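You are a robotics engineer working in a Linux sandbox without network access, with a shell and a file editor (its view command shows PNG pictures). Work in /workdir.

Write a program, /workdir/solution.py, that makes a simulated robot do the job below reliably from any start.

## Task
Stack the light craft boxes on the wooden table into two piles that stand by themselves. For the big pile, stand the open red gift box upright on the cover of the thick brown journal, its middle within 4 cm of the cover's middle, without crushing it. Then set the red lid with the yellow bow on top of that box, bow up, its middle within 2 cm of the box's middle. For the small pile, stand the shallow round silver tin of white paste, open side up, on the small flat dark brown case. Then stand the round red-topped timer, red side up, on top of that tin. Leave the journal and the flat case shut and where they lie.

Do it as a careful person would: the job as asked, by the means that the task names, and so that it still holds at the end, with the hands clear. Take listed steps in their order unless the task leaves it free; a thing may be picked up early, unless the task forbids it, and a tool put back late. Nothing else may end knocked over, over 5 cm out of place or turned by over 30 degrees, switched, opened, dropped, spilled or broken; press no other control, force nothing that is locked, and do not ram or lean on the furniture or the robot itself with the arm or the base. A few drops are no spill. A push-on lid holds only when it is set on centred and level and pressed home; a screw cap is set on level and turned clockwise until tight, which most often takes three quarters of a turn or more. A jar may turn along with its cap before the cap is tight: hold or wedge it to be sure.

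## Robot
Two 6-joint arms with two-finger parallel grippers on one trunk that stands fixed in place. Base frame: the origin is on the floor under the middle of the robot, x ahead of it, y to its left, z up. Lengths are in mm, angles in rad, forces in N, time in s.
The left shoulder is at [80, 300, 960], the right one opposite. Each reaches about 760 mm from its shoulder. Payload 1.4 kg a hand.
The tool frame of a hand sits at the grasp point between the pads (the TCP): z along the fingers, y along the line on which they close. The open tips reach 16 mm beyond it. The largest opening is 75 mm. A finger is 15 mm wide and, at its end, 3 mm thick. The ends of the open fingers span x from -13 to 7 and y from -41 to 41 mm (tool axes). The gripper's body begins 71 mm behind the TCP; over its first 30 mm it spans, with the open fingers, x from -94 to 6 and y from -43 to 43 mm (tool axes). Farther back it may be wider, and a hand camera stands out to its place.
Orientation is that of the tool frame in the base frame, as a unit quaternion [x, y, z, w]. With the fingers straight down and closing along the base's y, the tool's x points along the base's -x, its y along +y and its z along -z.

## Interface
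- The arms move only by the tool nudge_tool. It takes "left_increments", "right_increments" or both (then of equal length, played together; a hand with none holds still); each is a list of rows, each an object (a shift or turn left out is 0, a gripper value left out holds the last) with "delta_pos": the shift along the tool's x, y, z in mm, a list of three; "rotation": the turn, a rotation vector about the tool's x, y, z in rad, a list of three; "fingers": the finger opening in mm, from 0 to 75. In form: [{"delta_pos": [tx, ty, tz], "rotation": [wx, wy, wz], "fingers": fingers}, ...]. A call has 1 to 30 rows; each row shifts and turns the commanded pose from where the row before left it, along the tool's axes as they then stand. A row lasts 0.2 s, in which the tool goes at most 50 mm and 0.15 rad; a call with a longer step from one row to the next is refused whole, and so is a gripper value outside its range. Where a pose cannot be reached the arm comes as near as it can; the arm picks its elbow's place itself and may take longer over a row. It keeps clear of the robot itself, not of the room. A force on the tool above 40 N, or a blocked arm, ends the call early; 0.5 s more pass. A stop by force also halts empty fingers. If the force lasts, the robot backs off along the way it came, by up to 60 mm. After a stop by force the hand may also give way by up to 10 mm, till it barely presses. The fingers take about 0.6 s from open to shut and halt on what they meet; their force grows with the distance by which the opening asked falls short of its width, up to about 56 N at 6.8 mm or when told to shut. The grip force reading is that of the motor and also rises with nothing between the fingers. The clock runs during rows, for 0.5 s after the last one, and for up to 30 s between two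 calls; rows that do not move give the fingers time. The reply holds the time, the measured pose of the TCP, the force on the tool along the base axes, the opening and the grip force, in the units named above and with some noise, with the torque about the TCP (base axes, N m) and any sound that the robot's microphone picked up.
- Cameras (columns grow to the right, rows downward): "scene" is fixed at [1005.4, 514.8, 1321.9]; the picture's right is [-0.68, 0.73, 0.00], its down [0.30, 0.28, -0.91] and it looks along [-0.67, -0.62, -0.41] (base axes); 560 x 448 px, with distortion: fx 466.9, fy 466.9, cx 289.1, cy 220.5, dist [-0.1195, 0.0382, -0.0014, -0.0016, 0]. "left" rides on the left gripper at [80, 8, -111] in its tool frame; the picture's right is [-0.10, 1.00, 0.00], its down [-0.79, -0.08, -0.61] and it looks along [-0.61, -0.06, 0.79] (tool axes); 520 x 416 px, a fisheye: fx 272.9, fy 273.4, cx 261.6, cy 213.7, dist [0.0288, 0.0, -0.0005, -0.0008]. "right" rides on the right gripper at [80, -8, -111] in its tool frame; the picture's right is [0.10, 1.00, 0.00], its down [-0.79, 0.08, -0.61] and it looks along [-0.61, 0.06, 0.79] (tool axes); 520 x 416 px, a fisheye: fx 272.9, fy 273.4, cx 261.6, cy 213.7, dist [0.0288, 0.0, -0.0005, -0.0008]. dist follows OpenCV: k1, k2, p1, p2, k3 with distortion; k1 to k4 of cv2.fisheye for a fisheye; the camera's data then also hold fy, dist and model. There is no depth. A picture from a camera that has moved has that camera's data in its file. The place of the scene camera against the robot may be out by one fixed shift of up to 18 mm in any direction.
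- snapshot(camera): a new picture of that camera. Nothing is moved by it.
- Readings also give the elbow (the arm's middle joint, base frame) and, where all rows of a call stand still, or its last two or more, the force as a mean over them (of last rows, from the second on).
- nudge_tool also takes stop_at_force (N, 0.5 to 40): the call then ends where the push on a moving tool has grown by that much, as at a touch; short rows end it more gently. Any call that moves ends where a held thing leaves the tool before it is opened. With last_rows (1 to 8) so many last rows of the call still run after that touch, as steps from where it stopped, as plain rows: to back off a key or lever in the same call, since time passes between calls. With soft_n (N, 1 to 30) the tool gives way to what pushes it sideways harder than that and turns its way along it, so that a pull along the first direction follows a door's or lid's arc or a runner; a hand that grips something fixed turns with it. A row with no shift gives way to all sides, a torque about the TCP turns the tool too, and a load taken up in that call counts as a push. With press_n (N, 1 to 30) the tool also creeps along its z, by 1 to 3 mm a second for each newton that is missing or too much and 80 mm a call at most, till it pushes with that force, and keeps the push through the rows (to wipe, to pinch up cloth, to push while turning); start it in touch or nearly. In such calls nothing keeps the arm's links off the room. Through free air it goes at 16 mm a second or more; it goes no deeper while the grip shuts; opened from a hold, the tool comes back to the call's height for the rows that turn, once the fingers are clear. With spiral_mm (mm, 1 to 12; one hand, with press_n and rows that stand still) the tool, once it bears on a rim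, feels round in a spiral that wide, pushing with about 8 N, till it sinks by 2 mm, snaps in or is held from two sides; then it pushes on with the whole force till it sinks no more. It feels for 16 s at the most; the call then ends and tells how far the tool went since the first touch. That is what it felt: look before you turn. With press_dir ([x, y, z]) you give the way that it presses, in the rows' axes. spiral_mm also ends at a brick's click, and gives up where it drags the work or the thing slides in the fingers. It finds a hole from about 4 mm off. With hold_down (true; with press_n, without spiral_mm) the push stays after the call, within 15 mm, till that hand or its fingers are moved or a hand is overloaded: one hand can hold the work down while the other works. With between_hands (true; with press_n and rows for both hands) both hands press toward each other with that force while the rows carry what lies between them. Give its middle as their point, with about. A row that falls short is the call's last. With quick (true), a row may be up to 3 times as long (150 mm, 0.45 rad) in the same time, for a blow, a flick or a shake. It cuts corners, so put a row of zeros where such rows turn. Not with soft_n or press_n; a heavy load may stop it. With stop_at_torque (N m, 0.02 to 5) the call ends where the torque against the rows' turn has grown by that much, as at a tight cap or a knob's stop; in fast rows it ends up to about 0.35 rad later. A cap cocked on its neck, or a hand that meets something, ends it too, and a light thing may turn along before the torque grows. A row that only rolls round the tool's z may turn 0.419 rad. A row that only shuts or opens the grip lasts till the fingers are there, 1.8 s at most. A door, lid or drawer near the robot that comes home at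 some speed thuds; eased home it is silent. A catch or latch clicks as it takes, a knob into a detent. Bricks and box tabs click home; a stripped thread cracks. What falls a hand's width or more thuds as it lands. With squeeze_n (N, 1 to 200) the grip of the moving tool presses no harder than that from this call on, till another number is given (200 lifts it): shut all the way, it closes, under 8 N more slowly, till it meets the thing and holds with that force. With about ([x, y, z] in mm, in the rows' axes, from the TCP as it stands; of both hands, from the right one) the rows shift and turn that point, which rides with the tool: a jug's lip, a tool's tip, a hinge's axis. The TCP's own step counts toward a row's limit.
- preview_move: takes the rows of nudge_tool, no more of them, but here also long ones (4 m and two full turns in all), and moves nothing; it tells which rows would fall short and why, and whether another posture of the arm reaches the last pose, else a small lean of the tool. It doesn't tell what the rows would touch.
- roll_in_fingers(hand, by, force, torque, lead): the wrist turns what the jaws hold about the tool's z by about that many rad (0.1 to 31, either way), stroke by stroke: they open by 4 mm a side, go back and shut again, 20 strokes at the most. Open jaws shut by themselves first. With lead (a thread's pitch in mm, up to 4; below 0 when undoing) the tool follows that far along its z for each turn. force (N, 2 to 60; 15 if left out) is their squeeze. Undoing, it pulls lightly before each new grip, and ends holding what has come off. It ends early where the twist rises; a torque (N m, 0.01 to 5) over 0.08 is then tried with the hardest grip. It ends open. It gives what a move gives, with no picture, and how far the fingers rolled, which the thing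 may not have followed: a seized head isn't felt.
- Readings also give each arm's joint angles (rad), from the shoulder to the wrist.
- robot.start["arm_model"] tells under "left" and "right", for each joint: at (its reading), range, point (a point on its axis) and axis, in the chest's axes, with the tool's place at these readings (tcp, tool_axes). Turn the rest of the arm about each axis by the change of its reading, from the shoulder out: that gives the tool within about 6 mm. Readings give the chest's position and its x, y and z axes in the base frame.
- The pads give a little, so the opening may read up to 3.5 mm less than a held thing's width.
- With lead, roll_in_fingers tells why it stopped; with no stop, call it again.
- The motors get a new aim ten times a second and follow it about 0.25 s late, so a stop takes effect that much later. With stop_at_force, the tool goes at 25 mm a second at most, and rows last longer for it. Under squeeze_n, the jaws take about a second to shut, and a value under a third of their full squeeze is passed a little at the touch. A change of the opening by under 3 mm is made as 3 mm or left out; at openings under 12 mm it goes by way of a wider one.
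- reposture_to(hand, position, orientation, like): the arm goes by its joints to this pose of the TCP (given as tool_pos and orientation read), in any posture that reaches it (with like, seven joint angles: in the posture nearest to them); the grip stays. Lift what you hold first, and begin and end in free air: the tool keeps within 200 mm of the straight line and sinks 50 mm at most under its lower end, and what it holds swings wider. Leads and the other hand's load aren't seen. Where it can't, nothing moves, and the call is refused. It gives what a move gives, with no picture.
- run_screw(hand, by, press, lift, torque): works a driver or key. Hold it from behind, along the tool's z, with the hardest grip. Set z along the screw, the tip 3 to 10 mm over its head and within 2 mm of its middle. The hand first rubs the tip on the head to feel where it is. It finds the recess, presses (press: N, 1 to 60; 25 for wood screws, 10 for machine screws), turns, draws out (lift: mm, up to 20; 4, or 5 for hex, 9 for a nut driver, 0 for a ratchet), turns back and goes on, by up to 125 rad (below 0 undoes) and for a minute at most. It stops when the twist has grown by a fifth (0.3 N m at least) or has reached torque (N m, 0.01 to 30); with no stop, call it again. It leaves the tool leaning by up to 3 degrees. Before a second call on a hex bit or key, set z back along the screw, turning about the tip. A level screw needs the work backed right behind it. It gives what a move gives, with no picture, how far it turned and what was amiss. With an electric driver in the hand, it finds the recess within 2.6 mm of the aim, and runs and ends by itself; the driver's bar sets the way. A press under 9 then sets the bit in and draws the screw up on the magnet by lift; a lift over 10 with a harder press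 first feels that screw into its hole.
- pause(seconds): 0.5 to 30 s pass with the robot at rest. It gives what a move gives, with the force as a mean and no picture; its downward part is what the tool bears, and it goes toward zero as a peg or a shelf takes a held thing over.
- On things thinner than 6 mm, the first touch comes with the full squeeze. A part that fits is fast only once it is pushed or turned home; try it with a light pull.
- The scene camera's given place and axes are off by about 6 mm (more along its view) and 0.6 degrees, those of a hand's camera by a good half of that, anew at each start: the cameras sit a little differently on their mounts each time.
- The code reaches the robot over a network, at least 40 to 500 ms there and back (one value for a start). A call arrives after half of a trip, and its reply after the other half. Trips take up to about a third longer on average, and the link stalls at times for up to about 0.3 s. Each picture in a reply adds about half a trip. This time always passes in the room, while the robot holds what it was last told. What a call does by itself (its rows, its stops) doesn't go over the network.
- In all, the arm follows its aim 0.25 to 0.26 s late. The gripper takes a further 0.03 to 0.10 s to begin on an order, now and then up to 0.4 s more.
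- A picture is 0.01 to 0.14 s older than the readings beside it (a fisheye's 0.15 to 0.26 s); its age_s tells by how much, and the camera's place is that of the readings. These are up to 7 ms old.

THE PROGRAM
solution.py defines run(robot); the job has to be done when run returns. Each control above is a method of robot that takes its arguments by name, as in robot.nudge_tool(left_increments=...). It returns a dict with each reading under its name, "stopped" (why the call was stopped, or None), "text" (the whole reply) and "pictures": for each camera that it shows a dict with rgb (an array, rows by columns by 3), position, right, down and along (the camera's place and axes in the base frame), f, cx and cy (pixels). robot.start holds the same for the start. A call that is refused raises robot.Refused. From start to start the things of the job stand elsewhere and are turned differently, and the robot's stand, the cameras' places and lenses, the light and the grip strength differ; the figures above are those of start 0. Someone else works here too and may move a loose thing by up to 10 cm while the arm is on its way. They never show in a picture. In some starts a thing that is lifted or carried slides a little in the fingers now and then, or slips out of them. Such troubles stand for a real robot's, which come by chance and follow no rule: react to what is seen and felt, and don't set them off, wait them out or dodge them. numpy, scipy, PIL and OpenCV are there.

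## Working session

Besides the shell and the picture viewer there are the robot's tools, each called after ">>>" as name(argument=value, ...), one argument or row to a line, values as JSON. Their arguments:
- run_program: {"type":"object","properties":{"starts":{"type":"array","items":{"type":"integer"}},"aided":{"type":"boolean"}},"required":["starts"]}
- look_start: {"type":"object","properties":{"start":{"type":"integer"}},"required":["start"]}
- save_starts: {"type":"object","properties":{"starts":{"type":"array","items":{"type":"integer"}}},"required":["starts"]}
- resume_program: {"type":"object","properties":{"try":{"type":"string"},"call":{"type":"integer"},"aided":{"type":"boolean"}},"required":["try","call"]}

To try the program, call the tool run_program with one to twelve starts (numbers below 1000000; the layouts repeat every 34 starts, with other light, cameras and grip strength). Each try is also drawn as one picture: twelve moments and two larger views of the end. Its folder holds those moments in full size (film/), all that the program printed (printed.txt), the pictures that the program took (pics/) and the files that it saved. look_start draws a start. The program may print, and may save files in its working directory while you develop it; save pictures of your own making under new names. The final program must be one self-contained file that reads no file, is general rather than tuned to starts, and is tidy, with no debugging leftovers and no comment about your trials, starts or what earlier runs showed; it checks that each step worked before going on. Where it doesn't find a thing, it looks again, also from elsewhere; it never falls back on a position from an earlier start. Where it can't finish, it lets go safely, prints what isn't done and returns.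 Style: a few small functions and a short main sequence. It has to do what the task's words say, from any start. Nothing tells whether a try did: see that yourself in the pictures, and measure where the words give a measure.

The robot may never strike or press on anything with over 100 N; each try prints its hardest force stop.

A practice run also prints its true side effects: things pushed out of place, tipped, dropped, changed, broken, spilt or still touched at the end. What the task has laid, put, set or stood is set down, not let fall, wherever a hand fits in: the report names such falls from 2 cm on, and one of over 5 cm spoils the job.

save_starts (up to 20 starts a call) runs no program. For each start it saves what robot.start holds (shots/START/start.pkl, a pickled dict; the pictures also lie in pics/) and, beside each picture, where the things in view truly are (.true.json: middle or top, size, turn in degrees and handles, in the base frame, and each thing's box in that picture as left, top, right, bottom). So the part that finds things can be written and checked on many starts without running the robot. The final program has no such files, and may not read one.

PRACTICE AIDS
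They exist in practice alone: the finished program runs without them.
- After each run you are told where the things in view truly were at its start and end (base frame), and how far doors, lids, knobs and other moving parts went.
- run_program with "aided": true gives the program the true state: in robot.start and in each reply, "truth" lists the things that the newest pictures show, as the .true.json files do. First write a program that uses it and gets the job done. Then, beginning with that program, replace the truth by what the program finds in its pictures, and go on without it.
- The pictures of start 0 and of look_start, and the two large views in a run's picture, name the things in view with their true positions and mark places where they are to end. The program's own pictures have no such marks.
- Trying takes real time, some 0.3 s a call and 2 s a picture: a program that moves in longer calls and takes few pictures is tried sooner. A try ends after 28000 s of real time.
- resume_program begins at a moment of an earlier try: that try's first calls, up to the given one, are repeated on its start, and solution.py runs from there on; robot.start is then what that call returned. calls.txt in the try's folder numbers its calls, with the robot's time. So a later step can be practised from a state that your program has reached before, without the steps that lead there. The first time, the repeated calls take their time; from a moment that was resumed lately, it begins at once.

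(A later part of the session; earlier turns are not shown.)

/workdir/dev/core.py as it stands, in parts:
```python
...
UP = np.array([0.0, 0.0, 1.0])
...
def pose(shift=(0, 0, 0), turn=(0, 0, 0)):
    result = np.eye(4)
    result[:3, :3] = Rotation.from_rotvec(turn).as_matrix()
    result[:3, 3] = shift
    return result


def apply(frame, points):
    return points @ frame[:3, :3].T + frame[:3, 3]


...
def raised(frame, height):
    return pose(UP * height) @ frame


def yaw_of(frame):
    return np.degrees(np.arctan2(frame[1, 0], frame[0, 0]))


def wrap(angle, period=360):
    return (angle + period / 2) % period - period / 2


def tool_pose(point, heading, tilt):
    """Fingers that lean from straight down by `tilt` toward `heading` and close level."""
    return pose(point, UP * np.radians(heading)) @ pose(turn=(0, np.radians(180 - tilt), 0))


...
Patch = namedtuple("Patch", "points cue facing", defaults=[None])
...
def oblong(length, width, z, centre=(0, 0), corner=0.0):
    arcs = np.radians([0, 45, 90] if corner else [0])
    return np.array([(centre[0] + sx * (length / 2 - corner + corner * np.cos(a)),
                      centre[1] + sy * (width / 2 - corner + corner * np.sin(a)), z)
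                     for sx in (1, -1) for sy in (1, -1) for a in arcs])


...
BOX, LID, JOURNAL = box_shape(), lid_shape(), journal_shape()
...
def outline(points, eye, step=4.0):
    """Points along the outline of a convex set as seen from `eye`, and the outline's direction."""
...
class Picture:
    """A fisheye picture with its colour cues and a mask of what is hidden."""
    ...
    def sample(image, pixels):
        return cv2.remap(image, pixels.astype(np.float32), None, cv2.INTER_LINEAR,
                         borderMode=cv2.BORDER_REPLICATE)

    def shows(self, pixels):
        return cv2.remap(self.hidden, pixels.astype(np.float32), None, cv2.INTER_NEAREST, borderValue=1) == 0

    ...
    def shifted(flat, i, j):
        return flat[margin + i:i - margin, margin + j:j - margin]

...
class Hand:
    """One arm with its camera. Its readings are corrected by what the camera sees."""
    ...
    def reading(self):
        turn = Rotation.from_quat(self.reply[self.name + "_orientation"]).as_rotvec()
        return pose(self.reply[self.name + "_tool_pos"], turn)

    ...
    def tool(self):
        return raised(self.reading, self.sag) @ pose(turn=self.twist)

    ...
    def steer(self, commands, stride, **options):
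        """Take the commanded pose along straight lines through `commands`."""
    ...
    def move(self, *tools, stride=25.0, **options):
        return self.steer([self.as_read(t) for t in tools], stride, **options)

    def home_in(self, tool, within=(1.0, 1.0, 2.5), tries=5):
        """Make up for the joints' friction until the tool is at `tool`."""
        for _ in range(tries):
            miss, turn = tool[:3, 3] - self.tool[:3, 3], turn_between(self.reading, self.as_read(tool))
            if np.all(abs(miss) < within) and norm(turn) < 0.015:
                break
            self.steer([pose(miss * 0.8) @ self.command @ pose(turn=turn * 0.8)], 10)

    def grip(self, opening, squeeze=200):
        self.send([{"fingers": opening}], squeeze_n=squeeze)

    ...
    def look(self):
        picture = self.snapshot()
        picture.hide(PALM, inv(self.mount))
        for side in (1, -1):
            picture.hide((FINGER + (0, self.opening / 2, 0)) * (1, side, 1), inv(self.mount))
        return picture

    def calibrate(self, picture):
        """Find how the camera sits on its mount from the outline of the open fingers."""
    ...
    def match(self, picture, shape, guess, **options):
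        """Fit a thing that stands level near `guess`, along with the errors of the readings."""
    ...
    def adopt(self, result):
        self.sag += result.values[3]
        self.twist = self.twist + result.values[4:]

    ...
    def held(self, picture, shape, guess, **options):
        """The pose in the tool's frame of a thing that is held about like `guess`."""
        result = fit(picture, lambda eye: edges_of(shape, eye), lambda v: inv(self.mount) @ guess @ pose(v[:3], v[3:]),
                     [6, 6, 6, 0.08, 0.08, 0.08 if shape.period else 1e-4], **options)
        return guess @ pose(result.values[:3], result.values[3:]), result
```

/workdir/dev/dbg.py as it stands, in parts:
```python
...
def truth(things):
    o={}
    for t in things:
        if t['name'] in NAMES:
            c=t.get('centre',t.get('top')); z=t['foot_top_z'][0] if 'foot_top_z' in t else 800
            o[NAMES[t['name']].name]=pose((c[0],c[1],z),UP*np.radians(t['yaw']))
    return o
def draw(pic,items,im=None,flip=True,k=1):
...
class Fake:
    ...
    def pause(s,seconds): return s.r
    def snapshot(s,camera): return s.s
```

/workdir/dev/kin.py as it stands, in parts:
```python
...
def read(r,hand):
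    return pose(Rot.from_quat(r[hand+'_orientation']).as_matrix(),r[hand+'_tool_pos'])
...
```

View /workdir/dev/m.png

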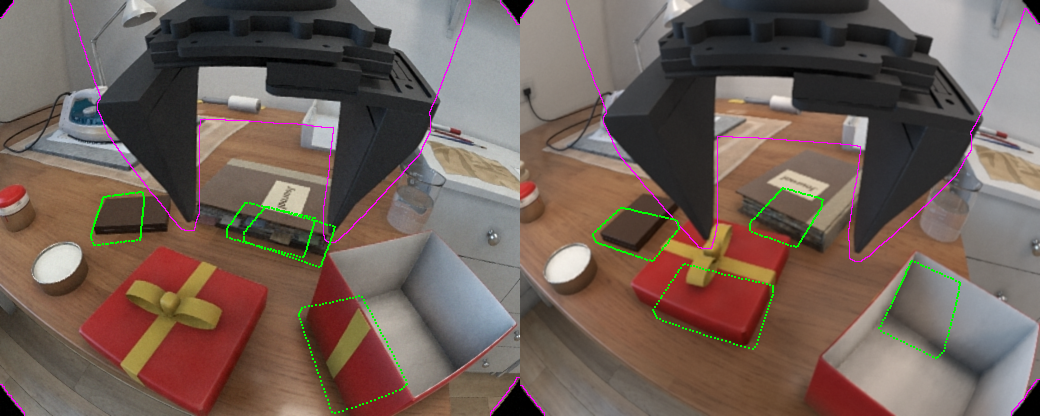

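```bash
cd /workdir; ls; ls dev; wc -l dev/*.py; cat dev/core.py
```

```text
dev
pics
runs
shots
solution.py
start0
__pycache__
ba.pkl
ba.py
cam_004_start0.pkl
cam_004_start2.pkl
cam_004_start34.pkl
core.py
dbg.py
err.py
errfit.py
fing.py
kin.py
m.png
m2.png
mont.py
ortho.py
sc0.png
sc12.png
sc24.png
t1.py
t2.py
vis0.py
zoom.png
   76 dev/ba.py
  410 dev/core.py
   24 dev/dbg.py
   20 dev/err.py
   21 dev/errfit.py
   60 dev/fing.py
   54 dev/kin.py
   12 dev/mont.py
   20 dev/ortho.py
   18 dev/t1.py
   12 dev/t2.py
   92 dev/vis0.py
  819 total
"""Stack the craft boxes into two piles.

Lengths are in mm; headings and tilts of a hand are in degrees, all other angles in rad.
Poses are 4 x 4 matrices in the base frame. A thing's origin is the middle of its foot.
"""
from collections import namedtuple

import cv2
import numpy as np
from numpy.linalg import inv, norm
from scipy.spatial.transform import Rotation

TABLE = 800.0
UP = np.array([0.0, 0.0, 1.0])


class Trouble(Exception):
    """A step did not work."""


# ---------------------------------------------------------------- geometry

def pose(shift=(0, 0, 0), turn=(0, 0, 0)):
    result = np.eye(4)
    result[:3, :3] = Rotation.from_rotvec(turn).as_matrix()
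    result[:3, 3] = shift
    return result


def apply(frame, points):
    return points @ frame[:3, :3].T + frame[:3, 3]


def turn_between(a, b):
    return Rotation.from_matrix(a[:3, :3].T @ b[:3, :3]).as_rotvec()


def blend(a, b, share):
    result = a @ pose(turn=turn_between(a, b) * share)
    result[:3, 3] += (b[:3, 3] - a[:3, 3]) * share
    return result


def raised(frame, height):
    return pose(UP * height) @ frame


def yaw_of(frame):
    return np.degrees(np.arctan2(frame[1, 0], frame[0, 0]))


def wrap(angle, period=360):
    return (angle + period / 2) % period - period / 2


def tool_pose(point, heading, tilt):
    """Fingers that lean from straight down by `tilt` toward `heading` and close level."""
    return pose(point, UP * np.radians(heading)) @ pose(turn=(0, np.radians(180 - tilt), 0))


def joints(tool, side):
    """The six joint angles for a tool pose, and how far the arm is stretched."""
    x, y, z = tool[:3, :3].T
    wrist = tool[:3, 3] - 166.1 * z - 44.1 * x - (60, 300 * side, 960)
    swing = np.arctan2(wrist[1], wrist[0])
    out = np.array([np.cos(swing), np.sin(swing), 0])
    pitch = np.arctan2(z @ out, z[2]) % (2 * np.pi)
    r, h = wrist @ out - 20 - 74.1 * np.sin(pitch), wrist[2] - 74.1 * np.cos(pitch)
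    upper, fore, crook = 264.0, 252.3, 0.2405
    bend = np.arccos(np.clip((r * r + h * h - upper ** 2 - fore ** 2) / (2 * upper * fore), -1, 1))
    shoulder = np.arctan2(r, h) - np.arctan2(fore * np.sin(bend), upper + fore * np.cos(bend))
    hinge = np.cos(pitch) * out - np.sin(pitch) * UP
    angles = [swing, shoulder, bend + crook, pitch - shoulder - bend - crook,
              np.arcsin(z @ np.cross(UP, out)), np.arctan2(-y @ hinge, x @ hinge)]
    return np.array(angles), np.hypot(r, h)


# ---------------------------------------------------------------- shapes

# A patch is a convex set of points whose outline shows as a step in one colour cue.
# It is seen only from the side that `facing` points to, if that is given.
Patch = namedtuple("Patch", "points cue facing", defaults=[None])
# `top` are the level patches by which a thing is searched for, `period` its symmetry in degrees.
Shape = namedtuple("Shape", "name height period patches top")


def oblong(length, width, z, centre=(0, 0), corner=0.0):
    arcs = np.radians([0, 45, 90] if corner else [0])
    return np.array([(centre[0] + sx * (length / 2 - corner + corner * np.cos(a)),
                      centre[1] + sy * (width / 2 - corner + corner * np.sin(a)), z)
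                     for sx in (1, -1) for sy in (1, -1) for a in arcs])


def ring(diameter, z):
    angles = np.linspace(0, 2 * np.pi, 48, endpoint=False)
    return np.c_[diameter / 2 * np.cos(angles), diameter / 2 * np.sin(angles), np.full(48, z)]


def box_shape():
    wall = np.array([(64.8, y, z) for y in (-64.8, 64.8) for z in (0, 97)])
    turns = [pose(turn=UP * k * np.pi / 2) for k in range(4)]
    mouth = Patch(oblong(129, 129, 97), "not red", UP)
    walls = [Patch(apply(t, wall), "red", t[:3, 0]) for t in turns]
    return Shape("box", 97, 90, walls + [mouth], [mouth, mouth._replace(cue="pale")])


def lid_shape():
    layers = [(139, 0, 5), (139, 25.7, 5), (136, 29.3, 3.5), (129, 30.8, 0)]
    body = Patch(np.vstack([oblong(s, s, z, corner=c) for s, z, c in layers]), "red")
    ribbon = [Patch(oblong(18.8, 44, 30.4, (0, y)), "not red", UP) for y in (42, -42)]
    return Shape("lid", 30.5, 180, [body] + ribbon, [Patch(oblong(139, 139, 30), "red")] + ribbon)


def journal_shape():
    label = Patch(oblong(80.5, 55.5, 37, (12, 25)), "light", UP)
    spine = Patch(oblong(26, 200, 37, (-60.8, 0)), "white", UP)
    return Shape("journal", 37, 360, [label, spine], [label, spine])


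def case_shape():
    body = Patch(np.vstack([oblong(109.5, 71.5, z) for z in (0, 15.5)]), "dark")
    return Shape("case", 15, 180, [body], [Patch(oblong(110, 72, 12), "dark")])


def tin_shape():
    def paste(eye):
        """The rim hides the paste's near edge; its far edge lies lower."""
        return np.where((ring(1, 0) @ eye > 0)[:, None], ring(71.8, 24), ring(69.4, 19.9))
    return Shape("tin", 24, 0, [Patch(paste, "white")], [Patch(ring(70, 22), "white"), Patch(ring(70, 22), "pale")])


def timer_shape():
    cap = Patch(np.vstack([ring(61, 50.2), ring(61, 51.6), ring(56.6, 57), ring(46, 59.3)]), "red")
    return Shape("timer", 60, 0, [cap], [Patch(ring(62, 54), "red")])


BOX, LID, JOURNAL = box_shape(), lid_shape(), journal_shape()
CASE, TIN, TIMER = case_shape(), tin_shape(), timer_shape()

# One finger, from its gripping face outward: its hull, and the straight edges that its camera sees.
FINGER = np.array([(9, 0, 17), (9, 3, 17), (-5, 0, 17), (-15, 0, 4), (9, 21, -48),
                   (9, 21, -62), (9, 0, -62), (-58, 0, -62), (-58, 21, -62)], float)
FINGER_EDGES = np.array([[(-45.4, 0, -43.0), (-18.3, 0, -1.6)], [(8.6, 1.7, 11.1), (8.6, 5.0, -7.4)],
                         [(8.9, 6.9, -16.5), (9.0, 18.2, -43.9)]])
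PALM = np.array([(x, y, z) for x in (-94, 9) for y in (-55, 55) for z in (-56, -125)], float)


def outline(points, eye, step=4.0):
    """Points along the outline of a convex set as seen from `eye`, and the outline's direction."""
    ahead = points.mean(0) - eye
    across = np.cross(ahead, (0.3, 0.5, 0.1))
    axes = np.array([across, np.cross(ahead, across), ahead])
    seen = (points - eye) @ (axes / norm(axes, axis=1)[:, None]).T
    flat = seen[:, :2] / np.maximum(seen[:, 2:], 1)
    corners = points[cv2.convexHull(flat.astype(np.float32), returnPoints=False)[:, 0]]
    sides = np.roll(corners, -1, 0) - corners
    lengths = norm(sides, axis=1)
    ends = np.cumsum(lengths)
    way = np.arange(step / 2, ends[-1], step)
    k = np.searchsorted(ends, way)
    along = sides[k] / lengths[k, None]
    return corners[k] + along * (way - ends[k] + lengths[k])[:, None], along


def edges_of(shape, eye):
    """(points, directions, cue) of each patch of a shape that shows from `eye`."""
    for points, cue, facing in shape.patches:
        points = points(eye) if callable(points) else points
        sight = eye - points.mean(0)
        if facing is None or sight @ facing > 0.12 * norm(sight):
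            yield *outline(points, eye), cue


# ---------------------------------------------------------------- pictures

class Picture:
    """A fisheye picture with its colour cues and a mask of what is hidden."""

    def __init__(self, data):
        self.data = data
        self.colour = cv2.GaussianBlur(data["rgb"].astype(np.float32), (0, 0), 0.7)
        r, g, b = np.moveaxis(self.colour + 8, 2, 0)
        grey = (r + g + b) / 3
        red = (r - 2 * g + b) / grey
        self.cues = {"red": red, "not red": -red, "light": np.log(grey), "dark": -np.log(grey),
                     "white": np.log(b), "pale": np.log(b / r)}
        self.hidden = cv2.dilate((data["rgb"].max(2) < 3).astype(np.uint8), np.ones((5, 5), np.uint8))

    def pixels(self, points):
        d, k = self.data, self.data["dist"]
        radius = norm(points[..., :2], axis=-1, keepdims=True) + 1e-9
        angle = np.arctan2(radius, points[..., 2:])
        bent = angle * np.polyval([k[3], k[2], k[1], k[0], 1], np.minimum(angle, 1.4) ** 2)
        return points[..., :2] / radius * bent * (d["f"], d["fy"]) + (d["cx"], d["cy"])

    def cover(self, points, frame):
        """Mask of the pixels that a convex set covers; `frame` is its pose in the camera."""
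        mask = np.zeros_like(self.hidden)
        rim = self.pixels(apply(frame, outline(points, inv(frame)[:3, 3])[0]))
        cv2.fillPoly(mask, [rim.round().astype(np.int32)], 1)
        return cv2.dilate(mask, np.ones((7, 7), np.uint8))

    def hide(self, points, frame):
        self.hidden |= self.cover(points, frame)

    @staticmethod
    def sample(image, pixels):
        return cv2.remap(image, pixels.astype(np.float32), None, cv2.INTER_LINEAR,
                         borderMode=cv2.BORDER_REPLICATE)

    def shows(self, pixels):
        return cv2.remap(self.hidden, pixels.astype(np.float32), None, cv2.INTER_NEAREST, borderValue=1) == 0

    def find_edges(self, frame, points, along, cue, reach):
        """Look across an outline for the step in its cue: pixels, normals, found, in view."""
        centre = self.pixels(apply(frame, points))
        normal = (self.pixels(apply(frame, points + along / 2)) - centre)[:, ::-1] * (1, -1)
        normal /= norm(normal, axis=1, keepdims=True) + 1e-9
        offsets = np.arange(-reach - 2, reach + 2.1, 0.5)
        line = centre[:, None] + normal[:, None] * offsets[:, None]
        value, shown = self.sample(self.cues[cue], line), self.shows(line)
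        drop = ((value[:, :-4] - value[:, 4:]) * shown[:, 2:-2])[:, 2:-2]
        best = (drop * np.exp(-0.5 * (offsets[4:-4] / reach) ** 2)).argmax(1)
        rows = np.arange(len(best))
        colours = self.sample(self.colour, line)[rows[:, None], best[:, None] + np.arange(9)]
        change = colours[:, -1] - colours[:, 0]
        share = np.einsum("nkc,nc->nk", colours - colours[:, :1], change) / (norm(change, axis=1)[:, None] ** 2 + 1e-6)
        offset = offsets[best + 4] + np.clip(2 - np.trapezoid(share, axis=1) / 2, -1.5, 1.5)
        in_view = shown[:, len(offsets) // 2]
        return centre + normal * offset[:, None], normal, in_view & (drop[rows, best] > 0.1), in_view


# `match` is the share of the outline in view that lies on an edge, `seen` the share that is in view.
Fit = namedtuple("Fit", "values match seen")


def fit(picture, edges, place, spread, reaches=(14, 10, 7, 5, 3, 2, 2)):
    """Find the values for which place(values), a pose in the camera, lays edges(eye) on the picture's."""
    values, prior = np.zeros(len(spread)), np.diag(1 / np.square(spread))
    for reach in reaches:
        frame = place(values)
        parts = [(p, *picture.find_edges(frame, p, along, cue, reach)) for p, along, cue in edges(inv(frame)[:3, 3])]
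        if not parts:
            return Fit(values, 0, 0)
        points, pixels, normals, found, in_view = (np.concatenate(column) for column in zip(*parts))

        def misses(v):
            return np.sum((picture.pixels(apply(place(v), points)) - pixels) * normals, axis=1)

        miss = misses(values)
        slope = np.array([(misses(values + step) - miss) / 1e-4 for step in np.eye(len(values)) * 1e-4]).T
        change = np.zeros(len(values))
        for _ in range(6):
            weight = found / (reach * (1 + (4 * (miss + slope @ change) / reach) ** 2))
            change = -np.linalg.solve(slope.T * weight @ slope + prior, slope.T * weight @ miss + prior @ values)
        values = values + change
    on_edge = found & (abs(misses(values)) < 1.0)
    return Fit(values, on_edge.sum() / max(in_view.sum(), 1), in_view.mean())


def candidates(picture, camera, shape, level, count=4):
    """The likeliest poses of a thing that stands at height `level`, from the contrast round its top."""
    cell, margin = 4.0, 34
    xs, ys = np.arange(160, 1020, cell), np.arange(-680, 680, cell)
    grid = np.stack([*np.meshgrid(xs, ys, indexing="ij"), np.zeros((len(xs), len(ys)))], -1)
    maps = []
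    for points, cue, _ in shape.top:
        pixels = picture.pixels(apply(inv(camera), grid + UP * (level + points[0, 2])))
        flat = picture.sample(cv2.GaussianBlur(picture.cues[cue], (0, 0), 1.2), pixels)
        rim, along = outline(points, points.mean(0) + UP * 500, 14.0)
        maps.append((np.where(picture.shows(pixels), flat, np.nan), rim, np.cross(UP, along) * 6))
    yaws = np.radians(np.arange(0, shape.period or 1, 6))
    scores = np.zeros((len(yaws), len(xs) - 2 * margin, len(ys) - 2 * margin), np.float32)

    def shifted(flat, i, j):
        return flat[margin + i:i - margin, margin + j:j - margin]

    for score, yaw in zip(scores, yaws):
        for flat, rim, outward in maps:
            inner, outer = (np.rint(apply(pose(turn=UP * yaw), rim + s * outward)[:, :2] / cell).astype(int)
                            for s in (-1, 1))
            for a, b in zip(inner, outer):
                step = np.clip(shifted(flat, *a) - shifted(flat, *b), -0.35, 0.35)
                score += np.where(np.isnan(step), 0, step)
    for _ in range(count):
        k, i, j = np.unravel_index(scores.argmax(), scores.shape)
        yield pose((xs[i + margin], ys[j + margin], level), UP * yaws[k])
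        scores[:, max(i - 5, 0):i + 6, max(j - 5, 0):j + 6] = -np.inf


# ---------------------------------------------------------------- a hand

class Hand:
    """One arm with its camera. Its readings are corrected by what the camera sees."""

    def __init__(self, robot, name):
        self.robot, self.name, self.side = robot, name, 1 if name == "left" else -1
        self.reply = robot.start
        self.command = self.reading
        self.twist, self.sag = np.zeros(3), 0.0
        data = robot.start["pictures"][name]
        camera = pose(data["position"], Rotation.from_matrix(np.c_[data["right"], data["down"], data["along"]]).as_rotvec())
        self.mount = inv(self.reading) @ camera

    @property
    def reading(self):
        turn = Rotation.from_quat(self.reply[self.name + "_orientation"]).as_rotvec()
        return pose(self.reply[self.name + "_tool_pos"], turn)

    @property
    def opening(self):
        return self.reply[self.name + "_grip_width"]

    @property
    def tool(self):
        return raised(self.reading, self.sag) @ pose(turn=self.twist)

    def as_read(self, tool):
        return raised(tool, -self.sag) @ pose(turn=-self.twist)

    def send(self, rows, **options):
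        for first in range(0, len(rows), 30):
            self.reply = self.robot.nudge_tool(**{self.name + "_increments": rows[first:first + 30]}, **options)
            if self.reply["stopped"]:
                self.command = self.reading
                return False
        return True

    def steer(self, commands, stride, **options):
        """Take the commanded pose along straight lines through `commands`."""
        rows = []
        for goal in commands:
            start = self.command
            count = int(max(norm(goal[:3, 3] - start[:3, 3]) / stride, norm(turn_between(start, goal)) * 250 / stride)) + 1
            for k in range(count):
                after = blend(start, goal, (k + 1) / count)
                rows.append({"delta_pos": (inv(self.command) @ after)[:3, 3].tolist(),
                             "rotation": turn_between(self.command, after).tolist()})
                self.command = after
        return self.send(rows, **options)

    def move(self, *tools, stride=25.0, **options):
        return self.steer([self.as_read(t) for t in tools], stride, **options)

    def home_in(self, tool, within=(1.0, 1.0, 2.5), tries=5):
        """Make up for the joints' friction until the tool is at `tool`."""
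        for _ in range(tries):
            miss, turn = tool[:3, 3] - self.tool[:3, 3], turn_between(self.reading, self.as_read(tool))
            if np.all(abs(miss) < within) and norm(turn) < 0.015:
                break
            self.steer([pose(miss * 0.8) @ self.command @ pose(turn=turn * 0.8)], 10)

    def grip(self, opening, squeeze=200):
        self.send([{"fingers": opening}], squeeze_n=squeeze)

    def snapshot(self):
        self.reply = self.robot.pause(seconds=0.5)
        return Picture(self.robot.snapshot(camera=self.name)["pictures"][self.name])

    def look(self):
        picture = self.snapshot()
        picture.hide(PALM, inv(self.mount))
        for side in (1, -1):
            picture.hide((FINGER + (0, self.opening / 2, 0)) * (1, side, 1), inv(self.mount))
        return picture

    def calibrate(self, picture):
        """Find how the camera sits on its mount from the outline of the open fingers."""
        parts = []
        for side in (1, -1):
            for a, b in (FINGER_EDGES + (0, self.opening / 2, 0)) * (1, side, 1):
                points = np.linspace(a, b, 16)
                parts.append((points, np.tile((b - a) / norm(b - a) * side, (16, 1)), "dark"))
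        start = self.mount

        def place(v):
            return inv(pose(v[:3]) @ start @ pose(turn=v[3:]))

        result = fit(picture, lambda eye: parts, place, [4, 4, 4, 0.003, 0.003, 0.003], (20, 16, 12, 8, 5, 3, 2, 2))
        if result.match > 0.6:
            self.mount = inv(place(result.values))
        return result

    def match(self, picture, shape, guess, **options):
        """Fit a thing that stands level near `guess`, along with the errors of the readings."""
        reading = self.reading

        def thing(v):
            return pose((v[0], v[1], 0)) @ guess @ pose(turn=UP * v[2])

        def place(v):
            return inv(raised(reading, self.sag + v[3]) @ pose(turn=self.twist + v[4:]) @ self.mount) @ thing(v)

        result = fit(picture, lambda eye: edges_of(shape, eye), place,
                     [20, 20, 0.2 if shape.period else 1e-4, 5, 0.025, 0.025, 0.025], **options)
        return thing(result.values), result

    def adopt(self, result):
        self.sag += result.values[3]
        self.twist = self.twist + result.values[4:]

    def search(self, picture, shape, level):
        guesses = candidates(picture, self.tool @ self.mount, shape, level)
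        return sorted((self.match(picture, shape, g) for g in guesses), key=lambda m: -m[1].match * m[1].seen ** 0.5)

    def held(self, picture, shape, guess, **options):
        """The pose in the tool's frame of a thing that is held about like `guess`."""
        result = fit(picture, lambda eye: edges_of(shape, eye), lambda v: inv(self.mount) @ guess @ pose(v[:3], v[3:]),
                     [6, 6, 6, 0.08, 0.08, 0.08 if shape.period else 1e-4], **options)
        return guess @ pose(result.values[:3], result.values[3:]), result
```

```bash
cd /workdir/dev; cat dbg.py mont.py t1.py t2.py
```

```text
import pickle,json,numpy as np,cv2
from core import *
np.set_printoptions(precision=1,suppress=True,linewidth=170)
NAMES={'keepsake box':BOX,'box lid':LID,'junk journal cover':JOURNAL,'ink pad':CASE,'tin of solid paste':TIN,'kitchen timer':TIMER}
def truth(things):
    o={}
    for t in things:
        if t['name'] in NAMES:
            c=t.get('centre',t.get('top')); z=t['foot_top_z'][0] if 'foot_top_z' in t else 800
            o[NAMES[t['name']].name]=pose((c[0],c[1],z),UP*np.radians(t['yaw']))
    return o
def draw(pic,items,im=None,flip=True,k=1):
    im=pic.data['rgb'][...,::-1].copy()
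    im[cv2.morphologyEx(pic.hidden,cv2.MORPH_GRADIENT,np.ones((2,2),np.uint8))>0]=(255,0,255)
    if k!=1: im=cv2.resize(im,None,fx=k,fy=k,interpolation=cv2.INTER_CUBIC)
    for shape,C,col in items:
        for p,a,c in edges_of(shape,inv(C)[:3,3]):
            for u in pic.pixels(apply(C,p)):
                u=((u+.5)*k-.5).round().astype(int); cv2.rectangle(im,tuple(u),tuple(u+1),col,-1)
    return cv2.rotate(im,cv2.ROTATE_180) if flip else im
class Fake:
    def __init__(s,start): s.start=start; s.q=[]
    def pause(s,seconds): return s.r
    def snapshot(s,camera): return s.s
import sys, cv2, numpy as np
def mont(files, cols, out, scale=1.0, labels=None):
    ims=[cv2.imread(f) if isinstance(f,str) else f for f in files]
    h=max(i.shape[0] for i in ims); w=max(i.shape[1] for i in ims)
    rows=(len(ims)+cols-1)//cols
    M=np.zeros((rows*h,cols*w,3),np.uint8)
    for k,i in enumerate(ims):
        i=i.copy()
        if labels: cv2.putText(i,str(labels[k]),(5,20),0,0.7,(0,255,255),2)
        M[k//cols*h:k//cols*h+i.shape[0],k%cols*w:k%cols*w+i.shape[1]]=i
    if scale!=1: M=cv2.resize(M,None,fx=scale,fy=scale,interpolation=cv2.INTER_AREA if scale<1 else cv2.INTER_CUBIC)
    cv2.imwrite(out,M)
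from dbg import *
import time
from mont import mont
for s in range(40):
    d=pickle.load(open(f'../shots/{s}/start.pkl','rb'))
    for h in('left','right'):
        H=Hand(Fake(d),h); r=H.calibrate(Picture(d['pictures'][h]))
        if s<3 or r.match<.8: print(s,h,r.values[:3],'%.2f'%r.match)
ims=[]
for run in('004_start0','004_start2'):
  st,log=pickle.load(open(f'../runs/{run}/log.pkl','rb')); O=truth(st['truth']); F=Fake(st)
  Hs={h:Hand(F,h) for h in('left','right')}
  for h in Hs: Hs[h].calibrate(Picture(st['pictures'][h]))
  for i in(0,7,22):
    h,F.r,F.s=log[i]; H=Hs[h]; pic=H.look(); it=[]
    for sh in NAMES.values():
        t=time.time(); m=H.search(pic,sh,800); T,r=m[0]
        print(run,i,sh.name,(T-O[sh.name])[:2,3],'%.1f'%wrap(yaw_of(T)-yaw_of(O[sh.name]),sh.period or 1e-3),['%.2f/%.2f'%(r.match,r.seen) for _,r in m],'%.1f'%r.values[3],np.degrees(r.values[4:]),'%.2fs'%(time.time()-t))
from dbg import *
from mont import mont
ims=[]
for run in('004_start0','004_start2'):
  st,log=pickle.load(open(f'../runs/{run}/log.pkl','rb')); O=truth(st['truth']); F=Fake(st)
  Hs={h:Hand(F,h) for h in('left','right')}
  for h in Hs: Hs[h].calibrate(Picture(st['pictures'][h]))
  for i in(7,):
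    h,F.r,F.s=log[i]; H=Hs[h]; pic=H.look(); C=H.tool@H.mount
    g=list(candidates(pic,C,CASE,800)); print([(x[:2,3],yaw_of(x)) for x in g],O['case'][:2,3],yaw_of(O['case']))
    ims.append(draw(pic,[(CASE,inv(C)@x,(0,255,0)) for x in g]))
mont(ims,2,'m.png')
```

```bash
cd /workdir/dev; python t2.py; ls ../runs; head -c 1500 ../shots/0/pics/*scene.true.json
```

```text
[(array([ 464., -288.]), np.float64(29.999999999999996)), (array([552.,  68.]), np.float64(36.0)), (array([ 616., -188.]), np.float64(84.0)), (array([ 620., -160.]), np.float64(89.99999999999999))] [565.  32.] 117.0
[(array([528.,  48.]), np.float64(96.00000000000001)), (array([ 472., -120.]), np.float64(96.00000000000001)), (array([ 544., -344.]), np.float64(162.0)), (array([ 656., -144.]), np.float64(174.0))] [536.  66.] 7.0
003_start0
004_start0
004_start2
004_start34
005_start0
005_start1
006_start0
{"time_s": 0.0, "things": [{"name": "keepsake box", "centre": [468.0, -333.0, 848.0], "size": [131.0, 131.0, 97.0], "yaw": 32.0, "tilt": 0, "foot_top_z": [800.0, 897.0], "box": [139, 203, 217, 270]}, {"name": "junk journal cover", "top": [665.0, -157.0, 837.0], "size": [140.0, 190.0], "yaw": 178.0}, {"name": "box lid", "centre": [432.0, -123.0, 826.0], "size": [139.0, 139.0, 52.0], "yaw": -96.0, "tilt": 0, "foot_top_z": [800.0, 852.0], "box": [208, 248, 300, 306]}, {"name": "tin of solid paste", "centre": [428.0, 52.0, 812.0], "size": [72.0, 72.0, 24.0], "yaw": -35.0, "tilt": 0, "foot_top_z": [800.0, 824.0], "box": [300, 291, 338, 324]}, {"name": "ink pad", "centre": [565.0, 32.0, 807.0], "size": [110.0, 72.0, 14.0], "yaw": 117.0, "tilt": 0, "foot_top_z": [800.0, 814.0], "box": [220, 332, 294, 360]}, {"name": "kitchen timer", "centre": [469.0, 231.0, 817.0], "size": [62.0, 62.0, 34.0], "yaw": -61.0, "tilt":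 0, "foot_top_z": [800.0, 834.0], "box": [368, 349, 408, 379]}, {"name": "dial", "centre": [469.0, 231.0, 848.0], "moves": "turns", "axis": [0.0, 0.0, -1.0], "pivot": [469.0, 231.0, 839.0], "now": 0.0, "shut_open": [0.0, 355.0], "box": [370, 328, 410, 363]}, {"name": "ink pad lid", "centre": [565.0, 32.0, 814.0], "handles": [[597.0, 48.0, 812.0]], "moves": "turns", "axis": [0.46, -0.89, 0.0], "pivot": [533.0, 15.0, 808.0], "now": -0.0, "shut_open": [0.0, 180.0], "box": [220, 317, 294, 356]}, {"name": "wooden clapper", "centre": [498.0, 630.0, 821.0], "size": [240.0, 64.0, 4
```

View /workdir/dev/m.png

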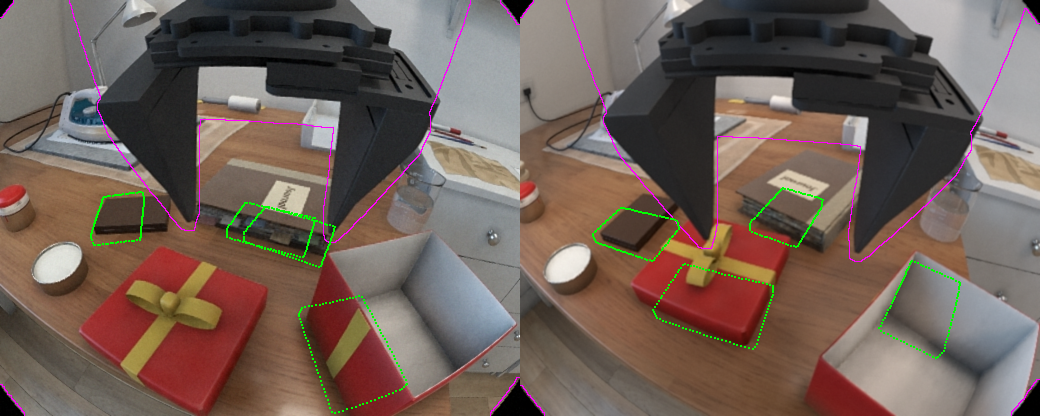

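```bash
cd /workdir/dev; python - <<'E'
import re
s=open('core.py').read()
old=s[s.index("    maps = []\n"):s.index("    yaws = np.radians")]
new='''    maps = []
    for points, cue, _ in shape.top:
        layers = []
        for z in np.unique(points[:, 2]):
            pixels = picture.pixels(apply(inv(camera), grid + UP * (level + z)))
            flat = picture.sample(cv2.GaussianBlur(picture.cues[cue], (0, 0), 1.2), pixels)
            layers.append(np.where(picture.shows(pixels), flat, np.nan))
        rim, along = outline(points, points.mean(0) + UP * 5000, 14.0)
        maps.append((layers[-1], np.minimum(layers[0], layers[-1]), rim, np.cross(UP, along) * 6))
'''
s=s.replace(old,new)
s=s.replace("for flat, rim, outward in maps:","for inside, outside, rim, outward in maps:")
s=s.replace("shifted(flat, *a) - shifted(flat, *b)","shifted(inside, *a) - shifted(outside, *b)")
s=s.replace('[body], [Patch(oblong(110, 72, 12), "dark")])','[body], [body])')
s=s.replace('[Patch(oblong(139, 139, 30), "red")] + ribbon','[body] + ribbon')
open('core.py','w').write(s)
E
python t2.py; python t1.py | grep -v "^[0-9]* \(left\|right\)" | cut -c1-150
```

```text
[(array([ 592., -164.]), np.float64(89.99999999999999)), (array([ 592., -200.]), np.float64(89.99999999999999)), (array([ 468., -280.]), np.float64(36.0)), (array([548.,  64.]), np.float64(36.0))] [565.  32.] 117.0
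[(array([540.,  56.]), np.float64(6.000000000000001)), (array([ 580., -140.]), np.float64(78.0)), (array([ 472., -120.]), np.float64(96.00000000000001)), (array([ 652., -144.]), np.float64(0.0))] [536.  66.] 7.0
004_start0 0 box [3.4 8.4] 2.5 ['0.79/0.83', '0.25/1.00', '0.16/1.00', '0.16/0.88'] 0.3 [ 1.9  0.1 -0.1] 0.15s
004_start0 0 lid [-4.2  6.6] 2.9 ['0.84/0.87', '0.84/0.87', '0.29/1.00', '0.14/0.99'] -1.8 [ 1.9 -0.3  0. ] 0.22s
004_start0 0 journal [118.7 539.8] -178.5 ['0.51/1.00', '0.50/1.00', '0.43/1.00', '0.40/1.00'] 0.1 [ 0.3 -0.7 -0.3] 0.28s
004_start0 0 case [-132.1 -323.6] -82.4 ['0.43/0.86', '0.37/1.00', '0.35/1.00', '0.29/1.00'] 1.9 [ 0.4 -0.4 -0.2] 0.10s
004_start0 0 tin [-14.8   7.2] -0.0 ['0.91/1.00', '0.48/0.59', '0.31/0.88', '0.20/1.00'] -3.1 [ 1.5  0.4 -0. ] 0.05s
004_start0 0 timer [-16.7  21.1] 0.0 ['1.00/1.00', '0.56/0.82', '0.38/1.00', '0.36/1.00'] -0.9 [ 1.1  0.2 -0.1] 0.04s
004_start0 7 box [7.4 2.1] 2.5 ['0.72/0.92', '0.26/0.88', '0.12/0.95', '0.10/0.81'] -1.2 [ 0.9  0.9 -0.4] 0.14s
004_start0 7 lid [-2.1  0.1] 3.1 ['0.85/1.00', '0.85/1.00', '0.84/1.00', '0.25/1.00'] -1.0 [ 1.   1.  -0.4] 0.21s
004_start0 7 journal [-1.9 11. ] 2.3 ['1.00/0.90', '0.78/0.72', '0.63/1.00', '0.36/0.93'] -1.7 [ 0.8  1.3 -0.4] 0.27s
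004_start0 7 case [-2.  34.6] -86.5 ['0.48/0.94', '0.37/1.00', '0.36/1.00', '0.30/0.94'] -1.9 [ 0.8  0.7 -0.7] 0.10s
004_start0 7 tin [-9.3 -0.1] -0.0 ['0.96/1.00', '0.27/1.00', '0.25/1.00', '0.20/1.00'] -1.6 [ 1.   0.6 -0.2] 0.05s
004_start0 7 timer [ -18.8 -401.7] -0.0 ['0.36/1.00', '0.28/1.00', '0.24/1.00', '0.24/1.00'] -0.7 [ 0.1  0.  -0. ] 0.04s
004_start0 22 box [ 19.2 270.8] -39.4 ['0.21/0.72', '0.16/0.81', '0.15/0.82', '0.07/1.00'] 0.1 [ 0.1 -0.4  0.2] 0.14s
004_start0 22 lid [-5.1  1.9] 0.0 ['0.85/1.00', '0.60/0.76', '0.27/0.95', '0.26/0.94'] 3.8 [ 1.1 -2.4  0.3] 0.21s
004_start0 22 journal [-299.1  155.7] -163.1 ['0.38/1.00', '0.42/0.73', '0.37/0.73', '0.22/0.97'] -1.0 [-0.1  0.3  0. ] 0.26s
004_start0 22 case [-160.4 -104.6] 59.7 ['0.67/1.00', '0.48/0.98', '0.45/1.00', '0.24/1.00'] 0.4 [ 0.1  0.2 -0.1] 0.10s
004_start0 22 tin [-9.2  5. ] 0.0 ['0.98/0.77', '0.39/1.00', '0.18/1.00', '0.09/1.00'] 2.8 [ 0.9 -0.9  0.1] 0.05s
004_start0 22 timer [-2.6  7. ] -0.0 ['1.00/1.00', '0.50/1.00', '0.36/1.00', '0.32/1.00'] 5.1 [-0.  -1.5 -0.1] 0.04s
004_start2 0 box [-4.5 -3.2] -1.7 ['0.89/0.83', '0.35/0.49', '0.15/0.93', '0.14/0.76'] 2.3 [-1.3  1.1  0. ] 0.14s
004_start2 0 lid [ 3.1 -8.7] -1.6 ['0.87/0.62', '0.33/1.00', '0.17/0.98', '0.17/0.82'] 2.1 [-0.5  1.1  0.1] 0.21s
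004_start2 0 journal [-22.7 469.6] -76.5 ['0.44/1.00', '0.33/1.00', '0.28/0.99', '0.22/0.92'] -0.2 [0.4 0.1 0.1] 0.26s
004_start2 0 case [  40.2 -223.9] 88.4 ['0.50/1.00', '0.47/1.00', '0.30/0.92', '0.29/1.00'] -1.3 [ 0.3  0.7 -0.3] 0.10s
004_start2 0 tin [ 9.1 -8.7] 0.0 ['0.91/1.00', '0.47/0.54', '0.30/1.00', '0.20/1.00'] 0.2 [-0.7  0.5  0.1] 0.05s
004_start2 0 timer [ 14.9 -20.9] -0.0 ['1.00/0.68', '0.32/1.00', '0.31/0.98', '0.28/1.00'] -0.1 [-0.2 -0.4  0.2] 0.04s
004_start2 7 box [-5.   0.4] -2.4 ['0.79/0.57', '0.39/0.50', '0.11/0.80', '0.03/0.81'] -1.0 [-0.7  1.1  0.1] 0.14s
004_start2 7 lid [ 4.3 -2. ] -2.6 ['0.86/0.92', '0.86/0.92', '0.86/0.92', '0.30/1.00'] -1.1 [-0.9  1.4  0.4] 0.21s
004_start2 7 journal [  4.4 -12.5] -2.7 ['1.00/0.78', '1.00/0.78', '0.34/1.00', '0.20/1.00'] 0.0 [-0.6  1.3  0.3] 0.26s
004_start2 7 case [13.5 -3.6] -2.4 ['1.00/0.80', '0.63/1.00', '0.36/1.00', '0.23/1.00'] -0.4 [-0.6  0.8  0. ] 0.10s
004_start2 7 tin [14.7 -0.6] 0.0 ['0.96/1.00', '0.45/1.00', '0.20/1.00', '0.18/1.00'] -0.1 [-0.3  0.6  0.2] 0.05s
004_start2 7 timer [25.3 -8. ] -0.0 ['1.00/0.53', '0.30/1.00', '0.28/1.00', '0.26/1.00'] 0.1 [0.2 0.  0.2] 0.04s
004_start2 22 box [ 32.1 213.6] -4.5 ['0.15/0.93', '0.12/1.00', '0.12/1.00', '0.10/1.00'] -0.1 [-1.1 -0.1  0.3] 0.14s
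004_start2 22 lid [-12.9 -11.7] -2.2 ['0.84/0.85', '0.82/0.85', '0.82/0.85', '0.15/1.00'] -1.3 [-1.2  2.6  0.7] 0.20s
004_start2 22 journal [-318.9  127.7] -62.6 ['0.37/1.00', '0.36/1.00', '0.34/0.93', '0.22/1.00'] -1.2 [-0.4  0.7 -0. ] 0.26s
004_start2 22 case [ -71.7 -162.1] 84.2 ['0.65/1.00', '0.52/0.88', '0.40/1.00', '0.28/1.00'] -2.7 [-0.9  1.2  0.1] 0.10s
004_start2 22 tin [ 3. -9.] -0.0 ['0.98/0.79', '0.54/1.00', '0.45/1.00', '0.43/1.00'] -1.8 [-1.1  0.9 -0. ] 0.05s
004_start2 22 timer [  95.9 -468.3] -0.0 ['0.42/1.00', '0.38/1.00', '0.32/1.00', '0.30/1.00'] 0.5 [ 0.5 -0.4  0.2] 0.04s
```

```bash
cd /workdir/dev; cat > exp1.py <<'E'
from dbg import *
import dbg
LOG=[]
def show(H,pic,items,tag):
    C=inv(H.tool@H.mount)
    cv2.imwrite(f'v{len(LOG):02d}_{tag}.png',draw(pic,[(s,C@T,(0,255,0)) for s,T in items])); LOG.append(tag)
def st(H,tag):
    r=H.reply;n=H.name
    print(tag,'t%.1f'%r['t'],'pos',H.reading[:3,3],'cmd-read',(H.command-H.reading)[:3,3],'F',np.array(r.get(n+'_mean force',r[n+'_ft_force'])),'w',H.opening,'g',r[n+'_grasp_force'],r['stopped'] or '')
def tr(robot,names,cam='scene'):
    s=robot.snapshot(camera=cam)
    for t in s['truth']:
        if t['name'] in names: print('   T',t['name'],t['centre'],t['yaw'],'tilt',t['tilt'],t['foot_top_z'])
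def see(H,shape,guess,tag,adopt=True):
    pic=H.look(); T,r=H.match(pic,shape,guess)
    if adopt and r.match>.6: H.adopt(r)
    print(tag,shape.name,T[:2,3],'%.1f'%yaw_of(T),'m %.2f/%.2f'%(r.match,r.seen),'sag %.1f'%H.sag,np.degrees(H.twist))
    show(H,pic,[(shape,T)],tag); return T,pic
def radial(p,side): return np.degrees(np.arctan2(p[1]-300*side,p[0]-60))
def alltruth(robot):
    return truth(robot.start['truth'])
def box_step(robot,R,O,tilt=58):
    R.move(raised(R.tool,max(0,1030-R.tool[2,3])),tool_pose((375,-230,1060),5,20))
    box,pic=see(R,BOX,O['box'],'survey'); J,r=R.match(pic,JOURNAL,O['journal']); print('J',J[:2,3],r.match)
    h=radial(box[:3,3],-1); h+=wrap(yaw_of(box)-h,90)
    box=pose(box[:3,3],UP*np.radians(h))
    hold=tool_pose((-10,64.5,89),0,tilt)
    R.move(raised(box@hold,150),raised(box@hold,70))
    box,pic=see(R,BOX,box,'hover')
    R.move(raised(box@hold,25)); R.home_in(raised(box@hold,25)); st(R,'above')
    box,pic=see(R,BOX,box,'near')
    R.move(box@hold,stride=10); R.home_in(box@hold); st(R,'at')
    R.grip(0,8); st(R,'grip'); R.reply=robot.pause(seconds=1); st(R,'grip'); tr(robot,['keepsake box'])
    inhand=inv(R.tool)@box
    R.move(raised(box@hold,120),stride=15); st(R,'lift'); tr(robot,['keepsake box'])
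    pic=R.look(); g,r=R.held(pic,BOX,inhand); print('held',r.values[:3],np.degrees(r.values[3:]),r.match,r.seen); show(R,pic,[(BOX,R.tool@g)],'held')
    goal=pose(J[:3,3]+UP*37,UP*np.radians(radial(J[:3,3],-1)))@pose((-15,0,0))
    R.move(raised(goal@hold,90)); st(R,'over')
    pic=R.look(); show(R,pic,[(BOX,R.tool@g),(JOURNAL,J)],'over'); tr(robot,['keepsake box'])
    R.move(raised(goal@hold,20),stride=15); R.home_in(raised(goal@hold,20)); st(R,'low'); tr(robot,['keepsake box'])
    for k in range(7):
        R.steer([raised(R.command,-6)],6); R.reply=robot.pause(seconds=.5); st(R,'down')
    tr(robot,['keepsake box'])
    R.grip(50); st(R,'open'); tr(robot,['keepsake box'])
    R.move(raised(goal@hold,60),stride=15); st(R,'up'); tr(robot,['keepsake box'])
    R.grip(75)
    return goal
def run(robot):
    R=Hand(robot,'right'); R.calibrate(Picture(robot.start['pictures']['right']))
    O=alltruth(robot)
    box_step(robot,R,O)
E
cat > ../solution.py <<'E'
import sys
sys.path.insert(0,'/workdir/dev')
from exp1 import run
E
```

```text
(no output)
```

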